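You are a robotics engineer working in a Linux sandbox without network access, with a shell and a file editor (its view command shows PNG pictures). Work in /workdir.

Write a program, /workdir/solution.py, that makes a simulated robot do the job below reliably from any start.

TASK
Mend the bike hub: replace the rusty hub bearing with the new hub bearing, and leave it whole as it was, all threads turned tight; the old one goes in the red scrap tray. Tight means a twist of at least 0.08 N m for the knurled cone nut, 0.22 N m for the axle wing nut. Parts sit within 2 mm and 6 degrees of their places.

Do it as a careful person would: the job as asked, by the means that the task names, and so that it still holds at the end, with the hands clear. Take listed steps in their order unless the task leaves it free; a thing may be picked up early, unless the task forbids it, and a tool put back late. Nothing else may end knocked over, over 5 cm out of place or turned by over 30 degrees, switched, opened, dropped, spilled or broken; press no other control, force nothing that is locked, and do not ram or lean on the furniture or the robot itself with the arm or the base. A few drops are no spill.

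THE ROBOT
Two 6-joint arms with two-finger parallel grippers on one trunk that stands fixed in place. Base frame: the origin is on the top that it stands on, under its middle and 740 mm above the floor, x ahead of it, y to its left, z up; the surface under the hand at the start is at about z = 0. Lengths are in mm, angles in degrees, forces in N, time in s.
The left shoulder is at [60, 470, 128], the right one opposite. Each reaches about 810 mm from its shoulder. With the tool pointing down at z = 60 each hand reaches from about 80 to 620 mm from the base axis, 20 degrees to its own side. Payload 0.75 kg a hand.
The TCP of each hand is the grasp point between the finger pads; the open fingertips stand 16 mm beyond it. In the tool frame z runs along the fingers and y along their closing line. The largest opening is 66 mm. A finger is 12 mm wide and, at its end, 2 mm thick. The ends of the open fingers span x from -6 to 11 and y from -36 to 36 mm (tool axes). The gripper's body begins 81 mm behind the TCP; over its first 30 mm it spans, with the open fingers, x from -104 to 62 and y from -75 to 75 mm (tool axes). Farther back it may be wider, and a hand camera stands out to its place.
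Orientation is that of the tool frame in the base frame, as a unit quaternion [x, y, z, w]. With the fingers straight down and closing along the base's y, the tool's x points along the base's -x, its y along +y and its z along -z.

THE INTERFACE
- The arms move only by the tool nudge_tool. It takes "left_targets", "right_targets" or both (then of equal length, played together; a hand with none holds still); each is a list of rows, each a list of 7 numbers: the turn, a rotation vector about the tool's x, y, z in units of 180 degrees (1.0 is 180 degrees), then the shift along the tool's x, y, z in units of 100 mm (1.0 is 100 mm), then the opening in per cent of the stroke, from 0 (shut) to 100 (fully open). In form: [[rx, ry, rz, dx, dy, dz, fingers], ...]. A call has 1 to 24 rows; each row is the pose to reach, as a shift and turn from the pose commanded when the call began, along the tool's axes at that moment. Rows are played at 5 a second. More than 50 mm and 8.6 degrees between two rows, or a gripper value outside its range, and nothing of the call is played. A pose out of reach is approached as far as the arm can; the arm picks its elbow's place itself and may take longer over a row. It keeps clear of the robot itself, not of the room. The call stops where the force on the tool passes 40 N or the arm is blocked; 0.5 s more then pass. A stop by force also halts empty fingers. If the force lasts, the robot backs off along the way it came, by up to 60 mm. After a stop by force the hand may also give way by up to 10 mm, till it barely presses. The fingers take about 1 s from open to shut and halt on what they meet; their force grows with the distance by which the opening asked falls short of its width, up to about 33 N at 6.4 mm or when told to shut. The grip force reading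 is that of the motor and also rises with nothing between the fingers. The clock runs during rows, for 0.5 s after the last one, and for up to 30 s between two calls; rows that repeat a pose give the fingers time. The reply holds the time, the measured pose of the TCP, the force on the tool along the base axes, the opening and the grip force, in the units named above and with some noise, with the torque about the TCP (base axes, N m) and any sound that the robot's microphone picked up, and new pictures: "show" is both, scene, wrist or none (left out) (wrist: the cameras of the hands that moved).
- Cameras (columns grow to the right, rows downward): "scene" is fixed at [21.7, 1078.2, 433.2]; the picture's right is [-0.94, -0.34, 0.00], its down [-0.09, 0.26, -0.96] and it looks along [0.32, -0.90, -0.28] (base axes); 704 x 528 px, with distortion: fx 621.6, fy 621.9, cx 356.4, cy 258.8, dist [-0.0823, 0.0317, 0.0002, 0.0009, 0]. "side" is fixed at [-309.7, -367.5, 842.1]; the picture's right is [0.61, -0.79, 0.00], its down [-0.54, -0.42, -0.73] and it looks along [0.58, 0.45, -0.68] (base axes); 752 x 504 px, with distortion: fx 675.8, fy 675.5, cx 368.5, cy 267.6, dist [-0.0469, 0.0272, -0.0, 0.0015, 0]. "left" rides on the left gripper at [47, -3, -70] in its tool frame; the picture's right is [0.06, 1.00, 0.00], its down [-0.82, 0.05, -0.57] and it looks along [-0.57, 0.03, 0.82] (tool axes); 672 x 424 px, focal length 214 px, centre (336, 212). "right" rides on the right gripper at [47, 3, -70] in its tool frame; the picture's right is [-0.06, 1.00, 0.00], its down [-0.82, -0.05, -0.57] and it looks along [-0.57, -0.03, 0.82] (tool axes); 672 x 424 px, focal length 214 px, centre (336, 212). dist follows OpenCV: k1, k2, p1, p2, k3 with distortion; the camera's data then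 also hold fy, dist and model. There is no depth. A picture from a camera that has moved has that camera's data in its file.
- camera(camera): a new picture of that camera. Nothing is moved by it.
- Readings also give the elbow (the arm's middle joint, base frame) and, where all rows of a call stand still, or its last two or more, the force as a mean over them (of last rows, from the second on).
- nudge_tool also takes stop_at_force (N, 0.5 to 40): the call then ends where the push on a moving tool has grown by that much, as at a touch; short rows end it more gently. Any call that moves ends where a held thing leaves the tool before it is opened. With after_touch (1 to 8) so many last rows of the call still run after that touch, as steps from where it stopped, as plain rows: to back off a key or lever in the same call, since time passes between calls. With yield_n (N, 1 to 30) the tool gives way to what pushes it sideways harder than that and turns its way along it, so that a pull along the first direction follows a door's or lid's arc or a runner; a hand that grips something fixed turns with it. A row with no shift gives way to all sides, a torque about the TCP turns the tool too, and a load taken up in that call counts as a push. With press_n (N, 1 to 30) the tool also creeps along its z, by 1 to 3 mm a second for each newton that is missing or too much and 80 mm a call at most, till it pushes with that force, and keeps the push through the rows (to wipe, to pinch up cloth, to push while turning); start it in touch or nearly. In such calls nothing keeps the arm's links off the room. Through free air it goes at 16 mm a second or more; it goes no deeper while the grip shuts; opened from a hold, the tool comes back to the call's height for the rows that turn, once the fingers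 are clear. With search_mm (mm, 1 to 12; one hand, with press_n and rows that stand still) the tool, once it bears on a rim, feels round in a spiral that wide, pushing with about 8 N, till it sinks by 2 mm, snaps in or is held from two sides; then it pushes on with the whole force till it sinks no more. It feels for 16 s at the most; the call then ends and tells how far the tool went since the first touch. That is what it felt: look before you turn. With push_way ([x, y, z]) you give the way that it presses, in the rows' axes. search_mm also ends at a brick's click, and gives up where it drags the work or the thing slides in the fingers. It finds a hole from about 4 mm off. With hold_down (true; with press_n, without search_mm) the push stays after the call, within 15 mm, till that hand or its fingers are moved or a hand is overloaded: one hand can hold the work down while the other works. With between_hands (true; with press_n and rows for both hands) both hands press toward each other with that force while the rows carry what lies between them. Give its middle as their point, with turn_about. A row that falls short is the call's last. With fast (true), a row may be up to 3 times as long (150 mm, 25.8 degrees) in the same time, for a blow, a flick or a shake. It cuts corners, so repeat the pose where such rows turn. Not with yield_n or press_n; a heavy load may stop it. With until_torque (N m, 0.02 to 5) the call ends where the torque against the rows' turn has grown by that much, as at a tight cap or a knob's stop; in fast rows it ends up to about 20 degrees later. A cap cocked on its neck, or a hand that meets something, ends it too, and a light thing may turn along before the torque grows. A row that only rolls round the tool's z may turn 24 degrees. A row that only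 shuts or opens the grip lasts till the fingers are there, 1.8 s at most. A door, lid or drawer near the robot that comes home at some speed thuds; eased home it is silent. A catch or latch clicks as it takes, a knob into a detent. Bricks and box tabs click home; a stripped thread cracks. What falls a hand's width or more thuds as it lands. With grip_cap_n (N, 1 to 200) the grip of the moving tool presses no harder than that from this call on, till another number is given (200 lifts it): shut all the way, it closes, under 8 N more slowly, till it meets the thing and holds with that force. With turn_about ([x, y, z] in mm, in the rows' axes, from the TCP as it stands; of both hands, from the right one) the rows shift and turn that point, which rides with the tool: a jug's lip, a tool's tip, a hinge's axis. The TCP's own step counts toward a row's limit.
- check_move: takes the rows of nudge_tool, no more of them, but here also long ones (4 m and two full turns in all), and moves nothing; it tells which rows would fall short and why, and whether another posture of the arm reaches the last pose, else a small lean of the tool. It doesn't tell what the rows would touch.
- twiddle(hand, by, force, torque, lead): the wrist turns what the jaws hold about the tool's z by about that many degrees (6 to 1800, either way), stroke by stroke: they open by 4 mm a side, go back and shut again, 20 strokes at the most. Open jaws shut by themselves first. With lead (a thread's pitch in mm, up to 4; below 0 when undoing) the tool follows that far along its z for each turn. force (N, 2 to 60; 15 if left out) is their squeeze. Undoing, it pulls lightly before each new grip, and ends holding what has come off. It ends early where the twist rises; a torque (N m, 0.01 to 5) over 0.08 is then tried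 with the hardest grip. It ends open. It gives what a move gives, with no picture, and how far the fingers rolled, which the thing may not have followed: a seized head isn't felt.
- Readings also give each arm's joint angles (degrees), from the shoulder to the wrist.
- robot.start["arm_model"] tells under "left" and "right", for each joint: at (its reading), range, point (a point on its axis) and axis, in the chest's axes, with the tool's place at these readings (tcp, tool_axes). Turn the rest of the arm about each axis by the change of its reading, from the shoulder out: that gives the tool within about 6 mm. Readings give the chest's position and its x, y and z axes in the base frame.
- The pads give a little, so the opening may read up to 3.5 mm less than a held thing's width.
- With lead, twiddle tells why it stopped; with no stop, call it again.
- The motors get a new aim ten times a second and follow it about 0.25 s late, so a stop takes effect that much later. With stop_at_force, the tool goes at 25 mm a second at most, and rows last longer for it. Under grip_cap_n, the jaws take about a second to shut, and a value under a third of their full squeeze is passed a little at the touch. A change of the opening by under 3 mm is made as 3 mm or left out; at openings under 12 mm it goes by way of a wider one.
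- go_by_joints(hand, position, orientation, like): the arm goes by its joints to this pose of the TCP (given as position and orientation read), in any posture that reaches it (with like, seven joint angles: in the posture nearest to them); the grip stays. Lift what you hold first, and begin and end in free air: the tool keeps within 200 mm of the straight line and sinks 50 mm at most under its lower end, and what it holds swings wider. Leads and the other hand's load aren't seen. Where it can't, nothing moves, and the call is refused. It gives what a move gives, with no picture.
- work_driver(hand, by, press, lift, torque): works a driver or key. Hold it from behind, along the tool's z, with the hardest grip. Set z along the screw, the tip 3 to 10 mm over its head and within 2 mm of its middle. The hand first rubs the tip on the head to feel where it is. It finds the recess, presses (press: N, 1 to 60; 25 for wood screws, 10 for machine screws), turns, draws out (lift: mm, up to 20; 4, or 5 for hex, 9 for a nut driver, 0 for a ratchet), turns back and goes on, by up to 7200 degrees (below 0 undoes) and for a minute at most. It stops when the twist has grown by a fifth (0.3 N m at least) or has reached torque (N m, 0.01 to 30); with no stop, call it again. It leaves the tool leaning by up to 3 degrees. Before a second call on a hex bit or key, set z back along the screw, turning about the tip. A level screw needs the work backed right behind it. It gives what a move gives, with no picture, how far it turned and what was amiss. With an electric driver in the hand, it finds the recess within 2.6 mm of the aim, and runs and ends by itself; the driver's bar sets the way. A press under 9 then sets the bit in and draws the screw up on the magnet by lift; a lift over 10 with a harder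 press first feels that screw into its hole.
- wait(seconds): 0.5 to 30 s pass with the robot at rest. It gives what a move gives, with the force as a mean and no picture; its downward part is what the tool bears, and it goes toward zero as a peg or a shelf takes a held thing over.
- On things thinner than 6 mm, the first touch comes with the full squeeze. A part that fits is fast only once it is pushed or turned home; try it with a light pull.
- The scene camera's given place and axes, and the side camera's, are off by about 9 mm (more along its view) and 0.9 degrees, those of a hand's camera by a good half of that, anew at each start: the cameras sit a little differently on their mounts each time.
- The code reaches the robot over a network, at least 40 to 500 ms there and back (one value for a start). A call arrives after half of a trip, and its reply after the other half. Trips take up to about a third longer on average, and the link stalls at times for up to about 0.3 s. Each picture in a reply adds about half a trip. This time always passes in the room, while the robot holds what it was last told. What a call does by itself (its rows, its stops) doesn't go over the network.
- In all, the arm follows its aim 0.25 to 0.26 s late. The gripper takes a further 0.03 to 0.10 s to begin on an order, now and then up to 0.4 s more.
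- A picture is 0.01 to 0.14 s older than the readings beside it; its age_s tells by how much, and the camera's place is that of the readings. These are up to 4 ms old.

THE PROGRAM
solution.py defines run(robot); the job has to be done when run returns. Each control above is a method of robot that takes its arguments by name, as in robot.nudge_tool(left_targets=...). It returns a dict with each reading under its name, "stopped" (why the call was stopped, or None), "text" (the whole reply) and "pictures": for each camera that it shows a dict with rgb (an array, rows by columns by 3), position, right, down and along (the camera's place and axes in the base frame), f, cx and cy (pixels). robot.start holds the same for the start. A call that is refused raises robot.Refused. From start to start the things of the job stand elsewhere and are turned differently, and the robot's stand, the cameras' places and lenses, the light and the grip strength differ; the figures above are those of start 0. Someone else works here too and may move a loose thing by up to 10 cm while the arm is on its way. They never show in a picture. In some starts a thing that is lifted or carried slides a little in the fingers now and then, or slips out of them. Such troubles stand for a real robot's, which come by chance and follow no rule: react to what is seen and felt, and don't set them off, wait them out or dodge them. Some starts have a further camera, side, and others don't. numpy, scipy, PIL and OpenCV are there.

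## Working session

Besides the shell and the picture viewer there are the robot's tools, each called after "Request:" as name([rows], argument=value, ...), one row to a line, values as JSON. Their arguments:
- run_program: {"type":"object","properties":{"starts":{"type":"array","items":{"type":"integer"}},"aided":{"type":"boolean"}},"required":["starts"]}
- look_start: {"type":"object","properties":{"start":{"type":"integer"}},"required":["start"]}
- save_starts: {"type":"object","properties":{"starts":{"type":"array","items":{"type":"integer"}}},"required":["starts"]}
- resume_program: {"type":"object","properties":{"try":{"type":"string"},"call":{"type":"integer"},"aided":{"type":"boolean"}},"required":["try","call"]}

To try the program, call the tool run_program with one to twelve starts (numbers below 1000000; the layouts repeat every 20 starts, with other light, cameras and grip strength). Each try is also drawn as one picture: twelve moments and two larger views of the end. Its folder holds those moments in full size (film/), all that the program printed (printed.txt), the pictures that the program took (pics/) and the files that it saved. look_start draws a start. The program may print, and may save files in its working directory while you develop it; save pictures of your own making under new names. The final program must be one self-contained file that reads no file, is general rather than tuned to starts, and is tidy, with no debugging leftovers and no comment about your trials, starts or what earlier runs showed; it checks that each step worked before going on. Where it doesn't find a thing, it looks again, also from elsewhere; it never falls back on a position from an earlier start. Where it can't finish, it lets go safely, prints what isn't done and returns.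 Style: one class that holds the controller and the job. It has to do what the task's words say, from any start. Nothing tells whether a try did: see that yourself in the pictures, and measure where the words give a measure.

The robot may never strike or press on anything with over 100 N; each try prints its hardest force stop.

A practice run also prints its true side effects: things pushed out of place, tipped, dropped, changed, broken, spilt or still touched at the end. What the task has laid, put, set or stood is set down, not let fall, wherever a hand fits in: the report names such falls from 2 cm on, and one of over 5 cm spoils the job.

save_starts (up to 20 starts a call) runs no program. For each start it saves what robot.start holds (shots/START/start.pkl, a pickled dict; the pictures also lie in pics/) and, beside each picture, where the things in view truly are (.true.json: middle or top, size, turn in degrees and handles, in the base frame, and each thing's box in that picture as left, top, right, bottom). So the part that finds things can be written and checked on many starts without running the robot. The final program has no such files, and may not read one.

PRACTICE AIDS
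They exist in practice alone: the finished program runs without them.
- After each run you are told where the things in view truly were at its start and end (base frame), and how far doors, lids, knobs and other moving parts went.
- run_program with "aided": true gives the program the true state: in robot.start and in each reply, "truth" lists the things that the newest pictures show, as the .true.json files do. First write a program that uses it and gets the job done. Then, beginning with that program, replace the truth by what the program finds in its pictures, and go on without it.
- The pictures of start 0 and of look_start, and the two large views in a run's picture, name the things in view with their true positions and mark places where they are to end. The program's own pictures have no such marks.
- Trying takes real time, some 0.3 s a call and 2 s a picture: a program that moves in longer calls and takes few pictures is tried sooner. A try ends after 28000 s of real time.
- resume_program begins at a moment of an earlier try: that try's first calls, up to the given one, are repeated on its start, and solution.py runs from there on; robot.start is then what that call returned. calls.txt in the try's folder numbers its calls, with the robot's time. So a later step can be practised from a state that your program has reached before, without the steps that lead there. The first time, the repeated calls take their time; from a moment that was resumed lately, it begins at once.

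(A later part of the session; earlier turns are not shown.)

```bash
cd /workdir; sed -n 1,520p dev/job.py
```

```text
"""Replaces the bearing of a bike hub that stands upright on its axle.

The left arm does all the work. Its hand camera fits edge models of the parts to find them and, with a
Kalman filter, to calibrate the arm at the hub. Lengths are in mm, angles in degrees.
"""
import re
from types import SimpleNamespace

import cv2
import numpy as np
from scipy import ndimage
from scipy.spatial.transform import Rotation

# ---------------------------------------------------------------- rigid motions

UP = np.array([0.0, 0.0, 1.0])
FINGERS_DOWN = np.diag([-1.0, 1.0, -1.0])


def rot(vector):
    return cv2.Rodrigues(np.asarray(vector, float))[0]


def rotvec(matrix):
    return Rotation.from_matrix(matrix[:3, :3]).as_rotvec()


def pose(place=(0, 0, 0), turn=None):
    frame = np.eye(4)
    frame[:3, 3] = place
    if turn is not None:
        frame[:3, :3] = turn
    return frame


def inverse(frame):
    return pose(-frame[:3, :3].T @ frame[:3, 3], frame[:3, :3].T)


def apply(frame, points):
    return np.asarray(points, float) @ frame[:3, :3].T + frame[:3, 3]


def nudge(step):
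    """A small motion: a shift and a rotation vector."""
    return pose(step[:3], rot(np.radians(step[3:6])))


def step_of(frame):
    return np.r_[frame[:3, 3], np.degrees(rotvec(frame))]


def miss_of(frame, target):
    return np.r_[target[:3, 3] - frame[:3, 3], np.degrees(rotvec(target[:3, :3] @ frame[:3, :3].T))]


def spin(degrees):
    return rot(UP * np.radians(degrees))


def upright(x=0.0, y=0.0, z=0.0, turn=0.0):
    return pose((x, y, z), spin(turn))


def raised(frame, by):
    return pose(frame[:3, 3] + UP * by, frame[:3, :3])


def hand_turn(heading, tilt=0.0):
    """Fingers down, then swung by `tilt` toward `heading`; the camera looks along `heading`."""
    return spin(heading) @ rot([0, -np.radians(tilt), 0]) @ FINGERS_DOWN


def turn_of(frame):
    """The turn of a part, or the heading of the hand."""
    return np.degrees(np.arctan2(-frame[0, 1], frame[1, 1]))


def tilt_of(frame):
    return np.degrees(np.arccos(min(abs(frame[2, 2]), 1)))


def lean_of(frame):
    """How far a part is from standing upright."""
    return np.degrees(np.arccos(np.clip(frame[2, 2], -1, 1)))


def wrap(angle, period=360.0):
    return (angle + period / 2) % period - period / 2


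def unit(vectors):
    return vectors / (np.linalg.norm(vectors, axis=-1, keepdims=True) + 1e-12)


def lattice(*ranges):
    return np.stack(np.meshgrid(*ranges, indexing="ij"), -1).reshape(-1, len(ranges))


def around(reach, step):
    return np.arange(-int(reach / step), int(reach / step) + 1) * float(step)


def flat_grid(reach, step):
    return lattice(around(reach, step), around(reach, step), [0])


# ---------------------------------------------------------------- shapes

def polar(radius, degrees, height):
    angle = np.radians(degrees)
    return np.stack(np.broadcast_arrays(radius * np.cos(angle), radius * np.sin(angle), height), -1)


def ring(radius, count=48, centre=(0, 0)):
    return polar(radius, np.arange(count) * 360 / count, 0)[:, :2] + centre


def oblong(half_x, half_y, centre=(0, 0)):
    return np.array([[1, 1], [-1, 1], [-1, -1], [1, -1]]) * [half_x, half_y] + np.array(centre, float)


def toothed(count, root, tip, root_share, tip_share):
    share = np.tile([-root_share, -tip_share, tip_share, root_share], count)
    return polar(np.tile([root, tip, tip, root], count), (np.repeat(np.arange(count), 4) + share) * 360 / count, 0)[:, :2]


def along_outline(outline, pieces, phase):
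    side = np.roll(outline, -1, 0) - outline
    share = (np.arange(pieces) + phase) / pieces
    points = outline[:, None] + side[:, None] * share[:, None]
    return points.reshape(-1, outline.shape[1]), np.repeat(side, pieces, 0)


def solid(outline, low, high, edges="", pieces=1, taper=1.0, bore=0.0):
    """An upright prism or cone. `edges` names those that show: t top, f far top, b near bottom,
    s sides, h bore."""
    centre = outline.mean(0)
    dense = along_outline(outline, max(1, 256 // len(outline)), 0)[0] - centre
    angle = np.arctan2(dense[:, 1], dense[:, 0])
    order = np.argsort(angle)
    corners = np.vstack([np.insert(outline, 2, low, 1), np.insert(centre + (outline - centre) * taper, 2, high, 1)])
    return dict(outline=outline, low=low, high=high, edges=edges, pieces=pieces, taper=taper, bore=bore,
                centre=centre, angle=angle[order], reach=np.hypot(*dense[order].T), corners=corners)


def lumps_of(shape):
    """The corners of each of a shape's bodies."""
    return [body["corners"] for body in shape if "corners" in body]


def wire(corners, pieces, closed=True):
    """Edges without a body, through points in space."""
    points, sides = along_outline(np.array(corners, float), pieces, 0.5)
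    count = len(points) if closed else -pieces
    return dict(points=points[:count], sides=sides[:count])


def moved(shape, turn, height):
    """The shape turned about its axis and raised."""
    frame = upright(0, 0, height, turn)
    return [dict(points=apply(frame, body["points"]), sides=body["sides"] @ frame[:3, :3].T) if "points" in body else
            solid(body["outline"] @ frame[:2, :2].T, body["low"] + height, body["high"] + height,
                  body["edges"], body["pieces"], body["taper"], body["bore"]) for body in shape]


def body_edges(body, eye):
    """Points on the edges of a body, their directions and whether they face the eye."""
    if "points" in body:
        return [(body["points"], body["sides"], np.ones(len(body["points"]), bool))]
    found = []
    centre, low, high = body["centre"], body["low"], body["high"]
    radius = body["reach"].max()
    slope = radius * (body["taper"] - 1) / (high - low)
    for kind in body["edges"]:
        if kind == "s":
            away, count = eye[:2] - centre, body["pieces"] * 4
            half = np.arccos(np.clip((radius + slope * (eye[2] - low)) / (np.hypot(*away) + 1e-9), -1, 1))
            height = low + (high - low) * (np.arange(count) + 0.5) / count
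            for angle in np.degrees(np.arctan2(away[1], away[0]) + np.array([half, -half])):
                points = polar(radius + slope * (height - low), angle, height) + [*centre, 0]
                found.append((points, np.tile(polar(slope, angle, 1), (count, 1)), np.full(count, half > 0.2)))
            continue
        height = low if kind == "b" else high
        outline = centre + (body["outline"] - centre) * (1 if kind == "b" else body["taper"])
        if kind == "h":
            outline = ring(body["bore"], 32)
        points, sides = along_outline(outline, body["pieces"] if len(outline) not in (32, 48) else 1, 0.5)
        facing = ((eye[:2] - points) * unit(sides[:, ::-1] * [1, -1])).sum(1) > slope * (eye[2] - height)
        shown = {"b": facing, "f": ~facing}.get(kind, np.ones(len(points), bool))
        found.append((np.c_[points, np.full(len(points), height)], np.c_[sides, np.zeros(len(points))], shown))
    return found


def hidden(shape, points, eye, grow=-0.35):
    """Which points the shape hides from the eye; all in the shape's frame."""
    blocked = np.zeros(len(points), bool)
    for body in (body for body in shape if "low" in body):
        low, high = body["low"], body["high"]
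        height = np.linspace(low + 0.05, high - 0.05, int((high - low) / 2) + 2)
        share = (height - points[:, 2:]) / (eye[2] - points[:, 2:] + 1e-9)
        cut = points[:, None, :2] + share[..., None] * (eye[:2] - points[:, None, :2]) - body["centre"]
        radius = np.hypot(cut[..., 0], cut[..., 1])
        reach = np.interp(np.arctan2(cut[..., 1], cut[..., 0]), body["angle"], body["reach"])
        reach = reach * (1 + (body["taper"] - 1) * (height - low) / (high - low))
        walled = (radius > body["bore"] - grow) | (body["bore"] == 0)
        blocked |= ((share > 0) & (share < 1) & (radius < reach + grow) & walled).any(1)
    return blocked


def shape_edges(shape, eye):
    found = [edge for body in shape for edge in body_edges(body, eye)]
    points, sides, shown = (np.concatenate(column) for column in zip(*found))
    points, sides = points[shown], unit(sides[shown])
    shown = ~hidden(shape, points, eye)
    return points[shown], sides[shown]


def finger_edges(gap):
    """The straight outlines of both fingertips in the tool frame."""
    lines = [((8.0, 1.34, 16), (13.5, 13.95, -12), 20), ((7.5, 0, 16), (-1.9, -0.1, 16), 10),
             ((-1.9, -0.1, 16), (-14.9, 3.5, -20), 20)]
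    points, sides = [], []
    for side in (-1, 1):
        for start, end, count in lines:
            way = np.subtract(end, start)
            points.append((start + way * np.linspace(0.12, 0.88, count)[:, None] + [0, gap / 2, 0]) * [1, side, 1])
            sides.append(np.tile(way * [1, side, 1], (count, 1)))
    return np.vstack(points), unit(np.vstack(sides))


def hand_points(gap):
    """Points over the hand in the tool frame: rail, bracket, camera, wrist and fingers."""
    boxes = [(-42, 28, 76, -62, -102), (-106, -40, 25, -92, -140), (30, 64, 16, -64, -98), (-35, 35, 35, -110, -240)]
    points = [lattice(np.linspace(back, front, 5), np.linspace(-side, side, side // 9 + 2), np.linspace(near, far, 3))
              for back, front, side, near, far in boxes]
    for z, back, front, thick in ((16, -3, 9, 3), (2, -8, 11, 9), (-12, -13, 14, 15), (-30, -21, 18, 24), (-48, -29, 22, 34)):
        points.append(lattice((back, front), np.outer((-1, 1), (gap / 2, gap / 2 + thick)).ravel(), (z,)))
    return np.vstack(points)


# ---------------------------------------------------------------- the hub

AXLE_TIP, JOURNAL_TOP = 165.0, 138.0
FOOT = [solid(oblong(35, 54.8), 0, 8, "fb", 20), solid(oblong(19.8, 27.3), 8, 33.3),
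        *(solid(ring(6.3, 6, centre), 8, 12.8, "t", 2) for centre in oblong(23, 43))]
AXLE = [solid(ring(4.7), 55, 128, "s", 4), solid(ring(5), 128, 138), solid(ring(3.7), 138, 163.5, "s", 3),
        solid(ring(3.7), 163.5, AXLE_TIP, "f", taper=0.8)]
STAND = FOOT + [solid(ring(8.8), 33.3, 55)] + AXLE
PLATE_PAINT = [wire(np.c_[oblong(*half), [8] * 4], 8) for half in ((32, 52), (13, 38), (28, 32))]
CONE_PAINT = [wire(polar(radius, np.arange(0, 360, 15), height), 1) for radius, height in ((17.5, 131.3), (13, 144))]
SHELL = [solid(ring(19), 0, 5), solid(ring(28.2), 5, 8.1, "t"), solid(ring(14), 8.1, 49.6),
         solid(ring(28.2), 49.6, 52.65, "t"), solid(ring(19), 52.65, 60), solid(ring(14.15), 60, 72, "th", bore=5.4)]
RIBS = [wire(polar(np.array([14.2, 16, 16]), middle + end, np.array([71.5, 71.5, 61])), 4, closed=False)
        for middle in (90, 210, 330) for end in (-37, 37)]
SPROCKET = [solid(toothed(16, 29.06, 34.45, 0.34, 0.05), 0, 3.5, "fb", 2, bore=17.13),
            solid(ring(21.8), 3.5, 12, "th", bore=17.13)]
LUGS = [wire(polar(np.array([17.2, 14.6, 14.6, 17.2]), middle + np.array([-11, -13, 13, 11]), 12), 4, closed=False)
        for middle in (30, 150, 270)]
WING_BODY = solid(ring(8.63), 0, 10.3, "th", taper=0.915, bore=4.15)
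WINGS = [body for side in (-1, 1) for body in (
    wire(np.array([(7.4, 2.2, 10.3), (17.85, 2.2, 19), (17.85, -2.2, 19), (7.4, -2.2, 10.3)]) * [side, 1, 1], 5),
    solid(oblong(2.5, 2.2, (side * 10.5, 0)), 3, 10.8), solid(oblong(5, 2.2, (side * 18, 0)), 8, 15))]


WING_LUMPS = [np.array([(x * side, y, z) for x, z in ((5, 8.3), (17.85, 19), (23, 12.9), (8, 0.4)) for y in (-2.2, 2.2)])
              for side in (-1, 1)]


def part(**figures):
    """A part of the hub.

    seat: its height on the axle; rest: where it is let go there; shoulders: heights at which it may catch on its
    way down. tip: height of the fingertips over its bottom; width, opening: finger gap on it and round it;
    grips: first and step of the headings that suit it; pinch: height, offset and width of the grip that turns it
    over. paint: colour, radius and height of a ring on its top. shape, plain, lumps: its edge model with and
    without what depends on its turn, and its convex pieces; turn_steps: spans and steps in which its turn is
    sought. Nuts have a pitch, the height at which the thread takes, the hand's stroke and a twist to tighten with.
    """
    plain = figures.get("plain", figures["shape"])
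    usual = dict(rest=figures["seat"], shoulders=(AXLE_TIP,), grips=(0, 15), plain=plain, lumps=lumps_of(plain),
                 turn_steps=(), leans=(0, 90), girth=figures["radius"], two_faced=False, winged=False, dark=False, pitch=0.0, entry=0.0, middle=UP * figures["height"] / 2)
    return SimpleNamespace(**(usual | figures))


PARTS = dict(
    old=part(label="rusty bearing", seat=55, radius=14.3, height=9, bore=5.2, two_faced=True,
             tip=-5.0, width=28.2, opening=46, pinch=(4.5, 0, 28.2), paint=("rust", 12, 9),
             shape=[solid(ring(14.3), 0, 9, "bsfh", bore=5.2)]),
    new=part(label="new bearing", seat=55, rest=136, radius=14.3, height=9, bore=5, two_faced=True,
             tip=1.5, width=28.2, opening=44, pinch=(4.5, 0, 28.2), paint=("blue", 10.1, 9),
             shape=[solid(ring(14.3), 0, 8.9, bore=5), solid(ring(11.95), 8.9, 9, "th", bore=8.23)]),
    shell=part(label="hub shell", seat=57, radius=28.2, girth=34, height=72, bore=5.4,
               tip=63.2, width=33.2, opening=50, grips=(30, 60), pinch=(1, 0, 40), leans=(0, 90, 180), paint=("grey", 10, 72),
               shape=SHELL + RIBS, plain=SHELL, turn_steps=((120, 3),)),
    sprocket=part(label="sprocket", seat=117, shoulders=(129,), radius=34.5, height=12, bore=17, leans=(0, 180), dark=True,
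                  tip=4.8, width=41.8, opening=58, pinch=(3.5, 24.5, 20), paint=("grey", 19.5, 12),
                  shape=SPROCKET + LUGS, plain=[solid(ring(34.5), 0, 3.5, bore=17.13), solid(ring(21.8), 3.5, 12, bore=17.13)],
                  lumps=lumps_of([solid(ring(32), 0, 3.5), SPROCKET[1]]), turn_steps=((22.5, 2.5), (360, 22.5))),
    cone=part(label="cone nut", seat=129, shoulders=(AXLE_TIP, 138), radius=19.7, height=15, bore=5.1, leans=(0, 111, 180),
              tip=4.8, width=28.8, opening=44, pinch=(2.5, 0, 38.5), paint=("gold", 10, 15),
              shape=[solid(ring(19.72), 0, 2.2, "fb"), solid(ring(14.85), 2.2, 15, "th", bore=5.14)],
              pitch=1.0, entry=135, stroke=320, twist=0.24),
    spacer=part(label="spacer", seat=144, radius=10.8, height=12, bore=4.5, two_faced=True, dark=True,
                tip=2.5, width=20.4, opening=38, pinch=(6, 0, 20.4), paint=("grey", 7.8, 12),
                shape=[solid(ring(10.75), 0, 12, "bsf", bore=4.5)]),
    wing=part(label="wing nut", seat=156, radius=23, girth=11, height=19, bore=4.1, leans=(0, 98, 120, 180), winged=True,
              tip=2.5, width=15.2, opening=60, grips=(0, 180), pinch=(13, 0, 44.5), paint=("grey", 6, 10.3),
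              shape=[WING_BODY] + WINGS, plain=[WING_BODY], lumps=[WING_BODY["corners"]] + WING_LUMPS,
              turn_steps=((180, 5),), pitch=1.25, entry=163.6, stroke=180, twist=0.42))
BEARINGS = ["old", "new"]
OVER_BEARING = ["shell", "sprocket", "cone", "spacer", "wing"]
TRAY = SimpleNamespace(half=np.array([70, 55]), rim=25, floor=4)

# ---------------------------------------------------------------- pictures


def project(view, points):
    """Pixels of points given in the camera's frame."""
    return points[..., :2] / np.maximum(points[..., 2:], 1e-3) * view.f + view.centre


def sample(view, mask, points):
    """A mask at points given in the camera's frame; what is out of sight counts as unset."""
    column, row = np.moveaxis(np.clip(project(view, points) + 0.5, 0, np.array(mask.shape[::-1]) - 1).astype(int), -1, 0)
    return (mask * view.clear)[row, column] * (points[..., 2] > 10)


def colour_masks(rgb):
    """Sorts the pixels by their colour, measured against that of the green table; "light" is their log brightness."""
    level = np.log(cv2.GaussianBlur(rgb.astype(np.float32), (0, 0), 0.8) + 6)
    measures = np.dstack([level[..., 1] - level[..., 0], level[..., 1] - level[..., 2], level[..., 1]])
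    green = (measures[..., 0] > 0.08) & (measures[..., 1] > 0.2)
    over_red, over_blue, light = np.moveaxis(measures - (np.median(measures[green], 0) if green.any() else 0), -1, 0)
    table = (over_red > -0.15) & (over_red < 0.2) & (over_blue > -0.17) & (over_blue < 0.3) & (rgb.min(2) < 215)
    return dict(table=table, light=light, glare=~table & ((rgb.max(2) > 230) | (light > 0.45)),
                worn=(over_red > -0.4) & (over_red < 0) & (np.abs(over_blue - 0.05) < 0.17) & (np.abs(light) < 0.4),
                grey=~table & (np.hypot(over_red + 0.26, over_blue + 0.22) < 0.2), blue=over_blue < -0.44,
                gold=(over_red < -0.3) & (over_blue > 0.2), red=(over_red < -0.75) & (over_blue < 0.1),
                rust=(over_red < -0.36) & (over_red > -0.85) & (np.abs(over_blue) < 0.3))


def stress_hue(colours):
    """Relative colours with hue stressed over brightness, so that shadows count little."""
    grey = colours.mean(-1, keepdims=True)
    return (colours - grey) * 2.0 + grey * 0.6


def make_view(picture, joints, gap):
    soft = cv2.GaussianBlur(picture["rgb"].astype(np.float32) + 12, (0, 0), 0.6)
    softer = cv2.GaussianBlur(stress_hue(np.log(soft)), (0, 0), 1.0)
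    return SimpleNamespace(soft=soft, slopes=[cv2.Sobel(softer, -1, 1 - k, k) / 8 for k in (0, 1)],
                           colours=colour_masks(picture["rgb"]), evidence={}, f=picture["f"], joints=joints, gap=gap,
                           centre=np.array([picture["cx"], picture["cy"]]) - 0.5)


def edge_profiles(view, pixels, normals, span, step=0.5):
    """The strength of colour change across each point, for offsets along its normal."""
    offsets = np.arange(-span - step, span + step * 1.5, step)
    colours = 0
    for aside in (-0.8, 0, 0.8):
        at = pixels[:, None] + normals[:, None] * offsets[:, None] + aside * normals[:, None, ::-1] * [-1, 1]
        colours += cv2.remap(view.soft, at.astype(np.float32), None, cv2.INTER_CUBIC, borderMode=cv2.BORDER_REPLICATE)
    colours = stress_hue(colours / colours.mean(1, keepdims=True))
    return offsets[1:-1], np.linalg.norm(colours[:, 2:] - colours[:, :-2], axis=2) / (2 * step)


def edge_pixels(view, frame, points, sides):
    pixels = project(view, apply(frame, points))
    return pixels, unit((project(view, apply(frame, points + sides * 0.1)) - pixels)[:, ::-1] * [1, -1])


def fit_edges(view, outline, frame, cover, guess=None, spans=(4, 3, 2)):
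    """Moves a model onto the edges in a picture.

    The model is expected at `frame` in the camera's frame, with covariance `cover`; `outline(frame)` gives
    its visible edge points and their directions. Returns the step from there, the information gained on
    it and the share of points that lie on an edge.
    """
    step = np.zeros(6) if guess is None else step_of(inverse(frame) @ guess)
    prior, gained = np.linalg.inv(cover), np.zeros((6, 6))
    for span in spans + (None,):
        points, sides = outline(frame @ nudge(step))
        if len(points) < 12:
            return step, gained, 0.0
        pixels, normals = edge_pixels(view, frame @ nudge(step), points, sides)
        offsets, strength = edge_profiles(view, pixels, normals, span or 2)
        if span is None:
            matched = (np.abs(offsets[strength.argmax(1)]) <= 1) & (strength.max(1) > 0.05)
            view.drawn.append((pixels, matched))  # DEV
            return step, gained, matched.mean()
        slopes = np.stack([((project(view, apply(frame @ nudge(step + d), points)) - pixels) * normals).sum(1) * 1e3
                           for d in np.eye(6) * 1e-3], 1)
        appeal = (strength ** 3 / (strength ** 2 + 0.15 ** 2) / (strength.max(1, keepdims=True) + 1e-6)) ** 2
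        move = np.zeros(6)
        for width in np.geomspace(span * 0.6, max(span * 0.2, 0.6), 8):
            weight = appeal * np.exp(-0.5 * ((offsets - (slopes @ move)[:, None]) / width) ** 2)
            total = weight.sum(1) + 1e-9
            trust = total / (total + 0.5) / (width * 1.5) ** 2
            gained = slopes.T @ (slopes * trust[:, None])
            move = np.linalg.solve(gained + prior, slopes.T @ (trust * (weight @ offsets) / total) - prior @ step)
        step = step + move


def best_placing(view, outline, frames, shifts, paint=None):
    """Of all frames and shifts, both in the camera's frame, the pair that puts a model best on the edges.

    `paint` gives a colour and a function from a frame to the points that should have it.
    """
    best, top = frames[0], 0.0
    for frame in frames:
        points, sides = outline(frame)
        if len(points) < 12:
            continue
        normals = edge_pixels(view, frame, points, sides)[1].astype(np.float32)
        at = project(view, apply(frame, points) + shifts[:, None]).astype(np.float32)
        across = sum(cv2.remap(view.slopes[k], at, None, cv2.INTER_LINEAR) * normals[:, k, None] for k in (0, 1))
        score = np.minimum(np.linalg.norm(across, axis=2), 0.15).mean(1)
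        if paint:
            spots = apply(frame, paint[1](frame)[0]) + shifts[:, None]
            score += 0.12 * sample(view, view.colours[paint[0]], spots).sum(1) / max(spots.shape[1], 1)
        if score.max() > top:
            best, top = pose(shifts[score.argmax()]) @ frame, score.max()
    return best


def silhouette(outlines, corner, size):
    """A picture of this corner and size, in which the convex hulls of some sets of pixels are filled."""
    canvas = np.zeros(size[::-1], np.uint8)
    for outline in outlines:
        hull = cv2.convexHull(np.round(np.clip(outline - corner, -2e3, 2e3) * 16).astype(np.int32))
        cv2.fillConvexPoly(canvas, hull, 255, cv2.LINE_8, 4)
    return canvas.astype(np.float32) / 255


def place_silhouette(view, evidence, this, frame, blur, reach):
    """Slides a part's silhouette over the evidence for it. Returns the best score and the shift in pixels."""
    middle = apply(frame, this.middle)
    if middle[2] < 50 or not sample(view, view.clear, middle):
        return 0.0, np.zeros(2)
    outlines = [project(view, apply(frame, lump)) for lump in this.lumps]
    corner = np.vstack(outlines).min(0).astype(int) - int(2.5 * blur)
    size = np.vstack(outlines).max(0).astype(int) + int(2.5 * blur) + 2 - corner
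    ends = [project(view, apply(frame, polar(this.bore, np.arange(0, 360, 20), z))) for z in (0, this.paint[2])]
    body = silhouette(outlines, corner, size) * (1 - silhouette(ends[:1], corner, size) * silhouette(ends[1:], corner, size))
    rim = body - cv2.GaussianBlur(body, (0, 0), blur)
    slack = int(reach * view.f / middle[2]) + 1
    patch = cv2.getRectSubPix(evidence, (size + 2 * slack).tolist(), (corner + (size - 1) / 2).tolist())
    scores = cv2.matchTemplate(patch, 0.75 * rim / np.abs(rim).sum() + 0.25 * body / body.sum(), cv2.TM_CCORR)
    _, best, _, at = cv2.minMaxLoc(scores)
    return best, np.subtract(at, slack)


def turns_at(this, leans, step=20):
    """Turns in which a part leans by these angles, all ways round, about `step` degrees apart."""
    return [spin(heading) @ rot([np.radians(lean), 0, 0]) for lean in leans
            for heading in np.linspace(0, 360, int(360 / step * max(np.sin(np.radians(lean)), this.winged)) + 1, endpoint=False)]


def all_turns(this):
    """Turns that point a part's axis all ways."""
    if this.winged:
        return [turn @ rot([0, np.radians(tip), 0]) for turn in turns_at(this, range(0, 181, 30), 30) for tip in (0, -30, 30)]
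    return turns_at(this, range(0, 91 if this.two_faced else 181, 18))


# ---------------------------------------------------------------- the robot

JOINTS = [0, 1, 3, 4, 5, 6]
SLACK = np.array([0.15, 0.65, 0.35, 0.18, 0.25, 0.15])
ROLL_END = 162.0
SWING = 14.0
RIGHT_HAND_REST = np.array([300.0, -470.0, 325.0])
SURVEY_PLACES = np.array([(160, 160), (170, 320), (300, 40), (150, -20), (320, 200), (250, -150)])
CRUISE_HEIGHT = 197.0
REACH = 740.0
GRIP_TILTS = (0, 8, 15, 22, 28, 38, 46, -15, -28, -38, -44)

# The filter's state: joint offsets, joint sag, camera mount, arm base, the hub's x, y and turn, and a rest
# that holds only near the present posture.
OFFSET, SAG, MOUNT, BASE, HUB, LOCAL = (slice(*ends) for ends in ((0, 6), (6, 12), (12, 18), (18, 24), (24, 27), (27, 33)))
SPREAD = np.r_[[1.5] * 6, 0.01, 0.3, 0.4, 1, 1, 0.01, 7, 7, 7, 0.6, 0.6, 0.6, 0.1, 0.1, 4, 0.3, 0.3, 0.01,
               20, 20, 4, 0.8, 0.8, 0.8, 0.15, 0.15, 0.15]

# The map of heights over the table: first cell, cell size and cell count along x, y and z.
MAP_START, MAP_STEP, MAP_SIZE = np.array([-140, -400, 0]), np.array([4, 4, 8]), (180, 240, 36)
MAP_CELLS = (lattice(np.arange(MAP_SIZE[0]), np.arange(MAP_SIZE[1])) * MAP_STEP[:2] + MAP_START[:2]).reshape(*MAP_SIZE[:2], 2)
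TRUNK = [((0, 0), 46, 85)] + [((-0.5 * (top - 100), 0), 28, top) for top in range(120, 300, 30)]


class HubMender:
    """Controls the left arm and does the job. A step that fails raises RuntimeError and is tried again."""

    def __init__(self, robot):
        self.robot, self.reply = robot, robot.start
        model, chest = robot.start["arm_model"]["left"], np.array(robot.start["chest position"])
        self.home = np.array(model["at"])[JOINTS]
        self.limits = np.array(model["range"])[JOINTS]
        self.pivots = np.array(model["point"])[JOINTS] + chest
        self.axes = unit(np.array(model["axis"])[JOINTS])
        self.home_tool = pose(model["tcp"] + chest, Rotation.from_matrix(np.transpose(model["tool_axes"])).as_matrix())
        picture = robot.start["pictures"]["left"]
        axes = Rotation.from_matrix(np.transpose([picture[key] for key in ("right", "down", "along")])).as_matrix()
        self.given_mount = inverse(self.read_pose("left")) @ pose(picture["position"], axes)
        self.state, self.cover = np.zeros(len(SPREAD)), np.diag(SPREAD ** 2)
        self.joints = self.filtered_at = self.read_joints()
        self.slack, self.opening = SLACK.copy(), 66.0
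        self.resync()
        self.stack = {name: PARTS[name].seat for name in ["old"] + OVER_BEARING}
        self.turns, self.loose, self.tight = {}, {}, set()
        self.held = self.grasp = self.first_grasp = self.tray = self.heights = self.fixed_rooms = None
        self.width, self.idle_twist, self.failures, self.last_place = 0.0, 0.05, 0, None
        self.first_views, self.doubted = [], []
        self.steps = [("survey", None), *(("remove", name) for name in OVER_BEARING[::-1] + ["old"]),
                      *(("install", name) for name in ["new"] + OVER_BEARING), ("check_scrap", "old")]

    # ------------------------------------------------------------ arm model

    def chain(self, joints):
        """The tool's pose as the robot reads it, with each joint's pivot and axis."""
```

```bash
cd /workdir; sed -n 520,900p dev/job.py
```

```text
        """The tool's pose as the robot reads it, with each joint's pivot and axis."""
        turn, shift, pivots, axes = np.eye(3), np.zeros(3), [], []
        for pivot, axis, angle in zip(self.pivots, self.axes, np.radians(joints - self.home)):
            pivots.append(turn @ pivot + shift)
            axes.append(turn @ axis)
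            local = rot(axes[-1] * angle)
            turn, shift = local @ turn, local @ (shift - pivots[-1]) + pivots[-1]
        return pose(shift, turn) @ self.home_tool, np.array(pivots), np.array(axes)

    def jacobian(self, joints):
        tool, pivots, axes = self.chain(joints)
        return np.vstack([np.radians(np.cross(axes, tool[:3, 3] - pivots).T), axes.T])

    def weight_torques(self, joints):
        tool, pivots, axes = self.chain(joints)
        centres = np.array([(pivots[1] + pivots[2]) / 2, (pivots[2] + pivots[4]) / 2, apply(tool, (-8, 0, -120))])
        weights = np.array([0.8, 0.7, 0.9]) * 9.81e-3 * (np.arange(6)[:, None] <= [1, 2, 5])
        return ((np.cross(centres - pivots[:, None], -UP) * axes[:, None]).sum(2) * weights).sum(1)

    def tool_at(self, joints, state=None):
        """Where the tool truly is at these joint readings."""
        state = self.state if state is None else state
        tool = nudge(state[BASE]) @ self.chain(joints + state[OFFSET] + state[SAG] * self.weight_torques(joints))[0]
        return pose(tool[:3, 3] + state[LOCAL][:3], rot(np.radians(state[LOCAL][3:])) @ tool[:3, :3])

    def mount(self, state=None):
        return self.given_mount @ nudge((self.state if state is None else state)[MOUNT])

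    def in_camera(self, view, frame=None, state=None):
        """A frame of the room as the camera of a view sees it."""
        room = inverse(self.tool_at(view.joints, state) @ self.mount(state))
        return room if frame is None else room @ frame

    def solve(self, target, joints):
        joints = np.array(joints, float)
        for _ in range(30):
            miss = miss_of(self.tool_at(joints), target)
            if np.abs(miss).max() < 0.02:
                inside = (joints > self.limits[:, 0] + 3).all() and (joints < self.limits[:, 1] - 3).all()
                return joints if inside and joints[2] > 23 and abs(joints[3]) < 85 and joints[4] > 12 else None
            change = np.linalg.lstsq(self.jacobian(joints), miss, rcond=None)[0]
            joints += change * min(1, 20 / (np.abs(change).max() + 1e-9))
        return None

    def outward(self, place):
        """The heading from the shoulder to a place; there the wrist is in the middle of its roll."""
        return np.degrees(np.arctan2(*(place[:2] - self.pivots[0][:2])[::-1]))

    def reach(self, target):
        outward = self.outward(target[:3, 3])
        roll = wrap(turn_of(target) - outward)
        for seed in (roll, roll - 360 * np.sign(roll)):
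            joints = self.solve(target, [-outward, 10, 70, 0, 70, seed])
            if joints is not None:
                return joints
        return None

    # ------------------------------------------------------------ readings

    def read_pose(self, hand):
        return pose(self.reply[f"{hand}_position"], Rotation.from_quat(self.reply[f"{hand}_orientation"]).as_matrix())

    def read_joints(self):
        """The joint readings, made finer by the reading of the tool's place."""
        joints = np.array(self.reply["left_joint angles"])[JOINTS]
        slopes = self.jacobian(joints)[:3]
        miss = self.reply["left_position"] - self.chain(joints)[0][:3, 3]
        return joints + slopes.T @ np.linalg.solve(slopes @ slopes.T + 6 * np.eye(3), miss)

    @property
    def tool(self):
        return self.tool_at(self.joints)

    @property
    def gap(self):
        return self.reply["left_finger_gap"]

    @property
    def axle(self):
        return self.state[HUB][:2]

    @property
    def held_height(self):
        return (self.tool @ self.grasp)[2, 3]

    # ------------------------------------------------------------ motion

    def resync(self):
        self.order, self.aimed = self.joints.copy(), self.joints.copy()
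        self.bias, self.lag, self.way = np.zeros((3, 6))

    def rows(self, orders, unwrapped=False):
        steps = [step_of(inverse(self.chain(self.order)[0]) @ self.chain(order)[0]) for order in orders]
        for last, step in zip(steps, steps[1:]) if unwrapped else ():
            if np.linalg.norm(step[3:] - last[3:]) > 200:
                step[3:] -= 360 * unit(step[3:])
        return [[*(step[3:] / 180), *(step[:3] / 100), min(self.opening / 66, 1) * 100] for step in steps]

    def play(self, orders, opening=None, free=True, **options):
        """Plays joint orders as rows; `free` says that the hand touches nothing on the way.

        Returns False where a nut's twist ends the move, or the fingers slide off a part that is still on the axle.
        """
        self.opening = self.opening if opening is None else opening
        fine = [self.order]
        for order in orders:
            step = step_of(inverse(self.chain(fine[-1])[0]) @ self.chain(order)[0])
            rolls = np.abs(order - fine[-1])[:5].max() < 1e-6
            count = int(max(np.linalg.norm(step[:3]) / 44, np.abs(order - fine[-1])[5] / 23 if rolls
                            else np.linalg.norm(step[3:]) / 8)) + 1
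            fine += list(np.linspace(fine[-1], order, count + 1)[1:])
        for first in range(1, len(fine), 24):
            piece, expected, way = fine[first:first + 24], self.joints, np.zeros(6)
            self.reply = self.robot.nudge_tool(left_targets=self.rows(piece), **options)
            self.joints, self.order = self.read_joints(), piece[-1]
            stop = self.reply["stopped"] or ""
            short = np.array(re.findall(r"short by ([\d.]+) mm and ([\d.]+) degrees", self.reply["text"]), float)
            if stop or short.size:
                self.resync()
                if "torque" in stop or ("left the tool" in stop and not self.held):
                    return False
                if stop or short.max() > 8:
                    raise RuntimeError(stop or "the arm fell short")
                free = False
        for order in piece:
            dragged = np.clip(expected, order - self.bias - self.slack, order - self.bias + self.slack)
            expected, way = dragged, np.where(np.abs(dragged - expected) > 0.01, np.sign(dragged - expected), way)
        self.lag, self.way = np.clip(expected - self.joints, -0.7, 0.7), way
        if free:
            self.learn_lag()
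        return True

    def learn_lag(self):
        """Learns each joint's offset and dead band from how far it lagged in the last move."""
        self.bias = np.clip(self.bias + 0.9 * self.lag, -2, 2)
        self.slack = np.clip(self.slack + 0.06 * self.lag * self.way, SLACK / 2, SLACK * 2)

    def line(self, target, start, pace=30.0):
        """Joint angles along the straight way from a posture to a pose."""
        first = self.tool_at(start)
        way = miss_of(first, target)
        count = int(max(np.linalg.norm(way[:3]) / pace, np.linalg.norm(way[3:]) / 6)) + 1
        path = [start]
        for step in np.outer(np.arange(1, count + 1) / count, way):
            path.append(self.solve(pose(first[:3, 3] + step[:3], rot(np.radians(step[3:])) @ first[:3, :3]), path[-1]))
            if path[-1] is None:
                raise RuntimeError("a pose is out of reach")
        return path[1:]

    def follow(self, path, **options):
        """Plays a path, leading each joint by its dead band."""
        ways = np.clip(np.diff([self.aimed] + path, axis=0) / 0.03, -1, 1)
        self.aimed = path[-1]
        orders = [joints + self.bias + self.slack * way for joints, way in zip(path, ways)]
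        return self.play(orders + orders[-1:], **options)

    def go(self, target, pace=30.0, **options):
        return self.follow(self.line(target, self.aimed, pace), **options)

    def rise(self, by, pace=15.0):
        self.aimed = self.joints.copy()
        self.follow(self.climb(self.joints, self.tool[2, 3] + by, pace))

    def cruise_height(self):
        """The height of the tool at which it and its load pass over the hub."""
        return CRUISE_HEIGHT + max(18, np.linalg.norm(self.grasp[:3, 3]) if self.held else 0)

    def climb(self, joints, height, pace=30.0):
        """Joint angles straight up from a posture to a height, or as far toward it as the arm reaches."""
        path, frame = [joints], self.tool_at(joints)
        rise = height - frame[2, 3]
        for by in np.linspace(0, rise, int(rise / pace) + 2)[1:] if rise > 4 else ():
            joints = self.solve(raised(frame, by), path[-1])
            if joints is None:
                break
            path.append(joints)
        return path

    def route(self, target):
        """A path up, across and down to a pose, clear of tall things and of the robot itself; else None."""
        end, choices = self.reach(target), []
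        for high in self.cruise_height() + np.array([0, 50, 110]) if end is not None else ():
            up, down = self.climb(self.joints, high), self.climb(end, high)
            dense = [self.chain(joints)[0] for joints in np.linspace(up[-1], down[-1], 9)]
            steps = np.array([miss_of(*pair) for pair in zip(dense, dense[1:])]) / [36, 36, 36, 7.5, 7.5, 7.5]
            count = int(8 * np.linalg.norm(steps.reshape(-1, 3), axis=1).max()) + 1
            for bow in (0, 12, -12):
                way = np.linspace(up[-1], down[-1], count + 1)
                way[:, 0] += bow * np.sin(np.linspace(0, np.pi, count + 1))
                across = [self.climb(joints, high)[-1] for joints in way[1:-1]]
                room = [self.tall_room(joints) for joints in [up[-1], down[-1]] + across]
                choices.append((min(min(room) - min(*room[:2], 25), -3), up[1:] + across + down[::-1]))
                if choices[-1][0] == -3 and self.allowed(choices[-1][1]):
                    return choices[-1][1]
        tight = sorted((choice for choice in choices if choice[0] < -3), key=lambda choice: -choice[0])
        return next((path for _, path in tight if self.allowed(path)), None)

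    def tall_room(self, joints):
        """How far the hand is from the tall things on the table."""
        if self.fixed_rooms is None:
            return np.inf
        points = apply(self.tool_at(joints), hand_points(66))
        return self.room_at(self.fixed_rooms, points[points[:, 2] < MAP_STEP[2] * MAP_SIZE[2]]).min(initial=np.inf)

    def allowed(self, path):
        """Asks the robot whether it would follow a path that comes near its trunk or its shoulder."""
        places = np.array([self.tool_at(joints)[:2, 3] for joints in path])
        if min(np.linalg.norm(places - post, axis=1).min() for post in (0, self.pivots[0][:2])) > 190:
            return True
        rows = self.rows(path[::-(len(path) // 24 + 1)][::-1], unwrapped=True)
        return "short" not in self.robot.check_move(left_targets=rows)["text"]

    def travel(self, target, opening=None):
        path = self.route(target)
        if path is None:
            raise RuntimeError("a pose is out of reach")
        self.aimed = self.joints.copy()
        self.follow(path, opening=opening)

    def look_down_on(self, place, side=0.0, height=250.0):
        """A view of a place on the table, from as nearly above it as the arm reaches; else None."""
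        heading = self.outward(place) + side
        for tilt, back in ((0, 0), (15, 85), (25, 150), (35, 220)):
            above = pose(polar(-back, heading, height) + [*place, 0], hand_turn(heading, tilt))
            joints = self.reach(above)
            if joints is not None and self.tall_room(joints) > 10 and self.route(above):
                self.travel(above, None if self.held else 66)
                return self.look()
        return None

    def settle(self, target, within=1.0, height=1.0, tries=6):
        """Creeps onto a pose in single steps, each time with the fewest joints that will do."""
        scale = np.array([within, within, height, 0.8, 0.8, 1.5])
        for attempt in range(tries + 1):
            miss = miss_of(self.tool, target) / scale
            self.aimed = self.joints.copy()
            if max(np.hypot(*miss[:2]), *np.abs(miss[2:])) < 1 + 0.12 * attempt:
                return True
            if attempt == tries:
                return False
            slopes, choices = self.jacobian(self.joints) / scale[:, None], []
            lead = self.order - self.bias - self.joints
            for chosen in lattice(*[(0, 1)] * 6)[1:]:
                change = np.linalg.lstsq(slopes * chosen, miss, rcond=None)[0] * chosen
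                reverses = change * lead < np.abs(change) * self.slack / 2
                doubt = slopes * chosen * np.where(reverses, 0.05 + 0.2 * self.slack, 0.05)
                choices.append((((slopes @ change - miss) ** 2).sum() + (doubt ** 2).sum(), change))
            change = min(choices, key=lambda choice: choice[0])[1]
            eased = np.clip(lead, -0.7 * self.slack, 0.7 * self.slack)
            self.play([self.joints + self.bias + np.where(change != 0, change + self.slack * np.sign(change), eased)])

    def fingers(self, opening):
        self.play([self.order], opening, free=False)

    def let_go(self, opening):
        """Takes the push off and opens the fingers."""
        self.aimed = self.joints.copy()
        self.follow([self.joints], opening=opening, free=False)
        if self.gap < opening - 4:
            self.fingers(opening)
        self.held = None

    def roll(self, angle, rise=0.0, pace=22.5, **options):
        count = max(int(np.ceil(abs(angle) / pace)), 1)
        change = np.linalg.solve(self.jacobian(self.joints), [0, 0, rise, 0, 0, 0]) * (np.arange(6) < 5)
        self.aimed = self.aimed + change + [0, 0, 0, 0, 0, angle]
        orders = [self.order + [0, 0, 0, 0, 0, angle * (k + 1) / count] for k in range(count)]
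        if rise:
            orders = orders[:count // 2] + [order + change for order in [self.order, *orders][count // 2:]]
        return self.play(orders, free=False, **options)

    def clear_right_hand(self):
        hand = self.read_pose("right")
        way = hand[:3, :3].T @ (RIGHT_HAND_REST - hand[:3, 3])
        if np.linalg.norm(way) > 60:
            shifts = np.linspace(0, way, min(int(np.linalg.norm(way) / 40) + 2, 25))[1:]
            self.robot.nudge_tool(right_targets=[[0, 0, 0, *(shift / 100), 100] for shift in shifts])

    # ------------------------------------------------------------ seeing

    def look(self):
        self.play([self.order], free=False, show="wrist")
        kept = np.exp(-np.abs((self.joints - self.filtered_at) / [20, 20, 20, 20, 20, 90]).sum())
        fade = np.ones(len(SPREAD))
        fade[LOCAL] = kept
        self.state, self.cover = self.state * fade, self.cover * np.outer(fade, fade)
        self.cover[LOCAL, LOCAL] += np.diag(SPREAD[LOCAL] ** 2) * (1.05 - kept ** 2)
        self.filtered_at = self.joints
        return self.last_view()

    def last_view(self):
        """The newest picture, with the pixels that the fingers leave clear."""
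        view = make_view(self.reply["pictures"]["left"], self.joints, self.gap)
        covered = np.zeros(view.soft.shape[:2], np.uint8)
        corners = np.array([(8, 1.3, 16), (7.5, 0, 16), (-1.9, 0, 16), (-27, 7, -55), (-27, 40, -55), (19, 27, -40), (17, 5, -40)])
        for side in (-1, 1):
            points = apply(inverse(self.mount()), (corners + [0, view.gap / 2, 0]) * [1, side, 1])
            cv2.fillConvexPoly(covered, cv2.convexHull(np.clip(project(view, points), -5e3, 5e3).astype(np.int32)), 1)
        covered[[0, -1]] = covered[:, [0, -1]] = 1
        view.clear = cv2.dilate(covered, np.ones((7, 7), np.uint8)) == 0
        return view

    def outline(self, view, shape, screens=()):
        """A function from a frame in the camera's to the edges of a shape there that nothing hides."""
        def edges(frame):
            points, sides = shape_edges(shape, inverse(frame)[:3, 3])
            shown = sample(view, view.clear, apply(frame, points))
            for screen, screen_frame in screens:
                back = inverse(screen_frame)
                shown &= ~hidden(screen, apply(back @ frame, points), back[:3, 3], 1.0)
            return points[shown], sides[shown]
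        return edges

    def calibrate(self, view, outline, placed, guess=None, spans=(5, 3, 2)):
        """Updates the filter from a model whose frame in the camera's is placed(state)."""
        frame = placed(self.state)
        slopes = np.stack([step_of(inverse(frame) @ placed(self.state + d)) * 1e3 for d in np.eye(len(SPREAD)) * 1e-3], 1)
        cover = slopes @ self.cover @ slopes.T
        step, gained, share = fit_edges(view, outline, frame, cover, guess, spans)
        self.note("calibrate", step, share)
        if share < 0.6:
            return False
        gain = self.cover @ slopes.T @ np.linalg.inv(cover)
        self.state = self.state + gain @ step
        self.cover = self.cover - gain @ (cover - np.linalg.inv(gained + np.linalg.inv(cover))) @ gain.T
        return True

    def see_fingers(self, view, reach=0):
        edges = finger_edges(view.gap)
        shifts = lattice(around(reach, 1), around(reach, 1), around(reach, 1.5))
        guess = best_placing(view, lambda frame: edges, [inverse(self.mount())], shifts)
        return self.calibrate(view, lambda frame: edges, lambda state: inverse(self.mount(state)), guess)

    def hub_frame(self, state=None):
        x, y, turn = (self.state if state is None else state)[HUB]
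        return upright(x, y, 0, turn)

    def hub_shape(self, without=None):
        shape = list(STAND)
        for name, height in self.stack.items():
            if name != without and not (name in BEARINGS and "shell" in self.stack):
                known = name in self.turns and name == list(self.stack)[-1]
                shape += moved(PARTS[name].shape if known else PARTS[name].plain,
                               self.turns[name] - self.state[HUB][2] if known else 0, height)
        return shape

    def see_hub(self, view, reach=0, guess=None):
        def placed(state):
            return self.in_camera(view, self.hub_frame(state), state)
        screens = [(PARTS[self.held].shape, inverse(self.mount()) @ self.grasp)] if self.held else []
        outline, frame = self.outline(view, self.hub_shape(), screens), placed(self.state)
        if reach:
            shifts = lattice(around(reach, 1), around(reach, 1), [0]) @ frame[:3, :3].T
            guess = best_placing(view, outline, [frame], shifts)
        return self.calibrate(view, outline, placed, guess)

    def painted(self, view, name, frame):
        """The share of the part's top that has its colour, of what is in sight."""
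        colour, radius, height = PARTS[name].paint
        points = apply(frame, polar(radius, np.arange(0, 360, 15), height))
        return sample(view, view.colours[colour] | view.colours["glare"], points).sum() / max(sample(view, view.clear, points).sum(), 6)

    def match(self, view, name, frame, shifts, spread, screens=()):
        """Seeks a part near a frame of the room, in any turn. Returns how well it fits and its frame."""
        outline, seen = self.outline(view, PARTS[name].shape, screens), self.in_camera(view, frame)
        shifts, leaning = shifts @ seen[:3, :3].T, lean_of(frame) > 0.1
        for span, step in PARTS[name].turn_steps or [(0, 1)]:
            seen = best_placing(view, outline, [seen @ upright(0, 0, 0, turn) for turn in around(span / 2, step)], shifts)
            shifts = np.zeros((1, 3))
        spread = np.array([*spread, 3 if PARTS[name].turn_steps else 0.01])
        step, _, share = fit_edges(view, outline, seen, np.diag(spread ** 2))
        seen = seen @ nudge(step)
        frame = inverse(self.in_camera(view)) @ seen
        self.note("match", name, frame[:3, 3], turn_of(frame), step, share, self.painted(view, name, seen))
        return share * (self.painted(view, name, seen) > 0.4), frame if leaning else upright(*frame[:3, 3], turn_of(frame))

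    def see_loose(self, view, name, reach=4, least=0.6):
        """Checks that a part lies where it is believed to, and refines that place."""
        frame, fit = self.loose[name], 0
        if lean_of(frame) < 40:
            fit, seen = self.match(view, name, frame, flat_grid(reach, 0.8), (2, 2, 1, 0.3, 0.3))
```

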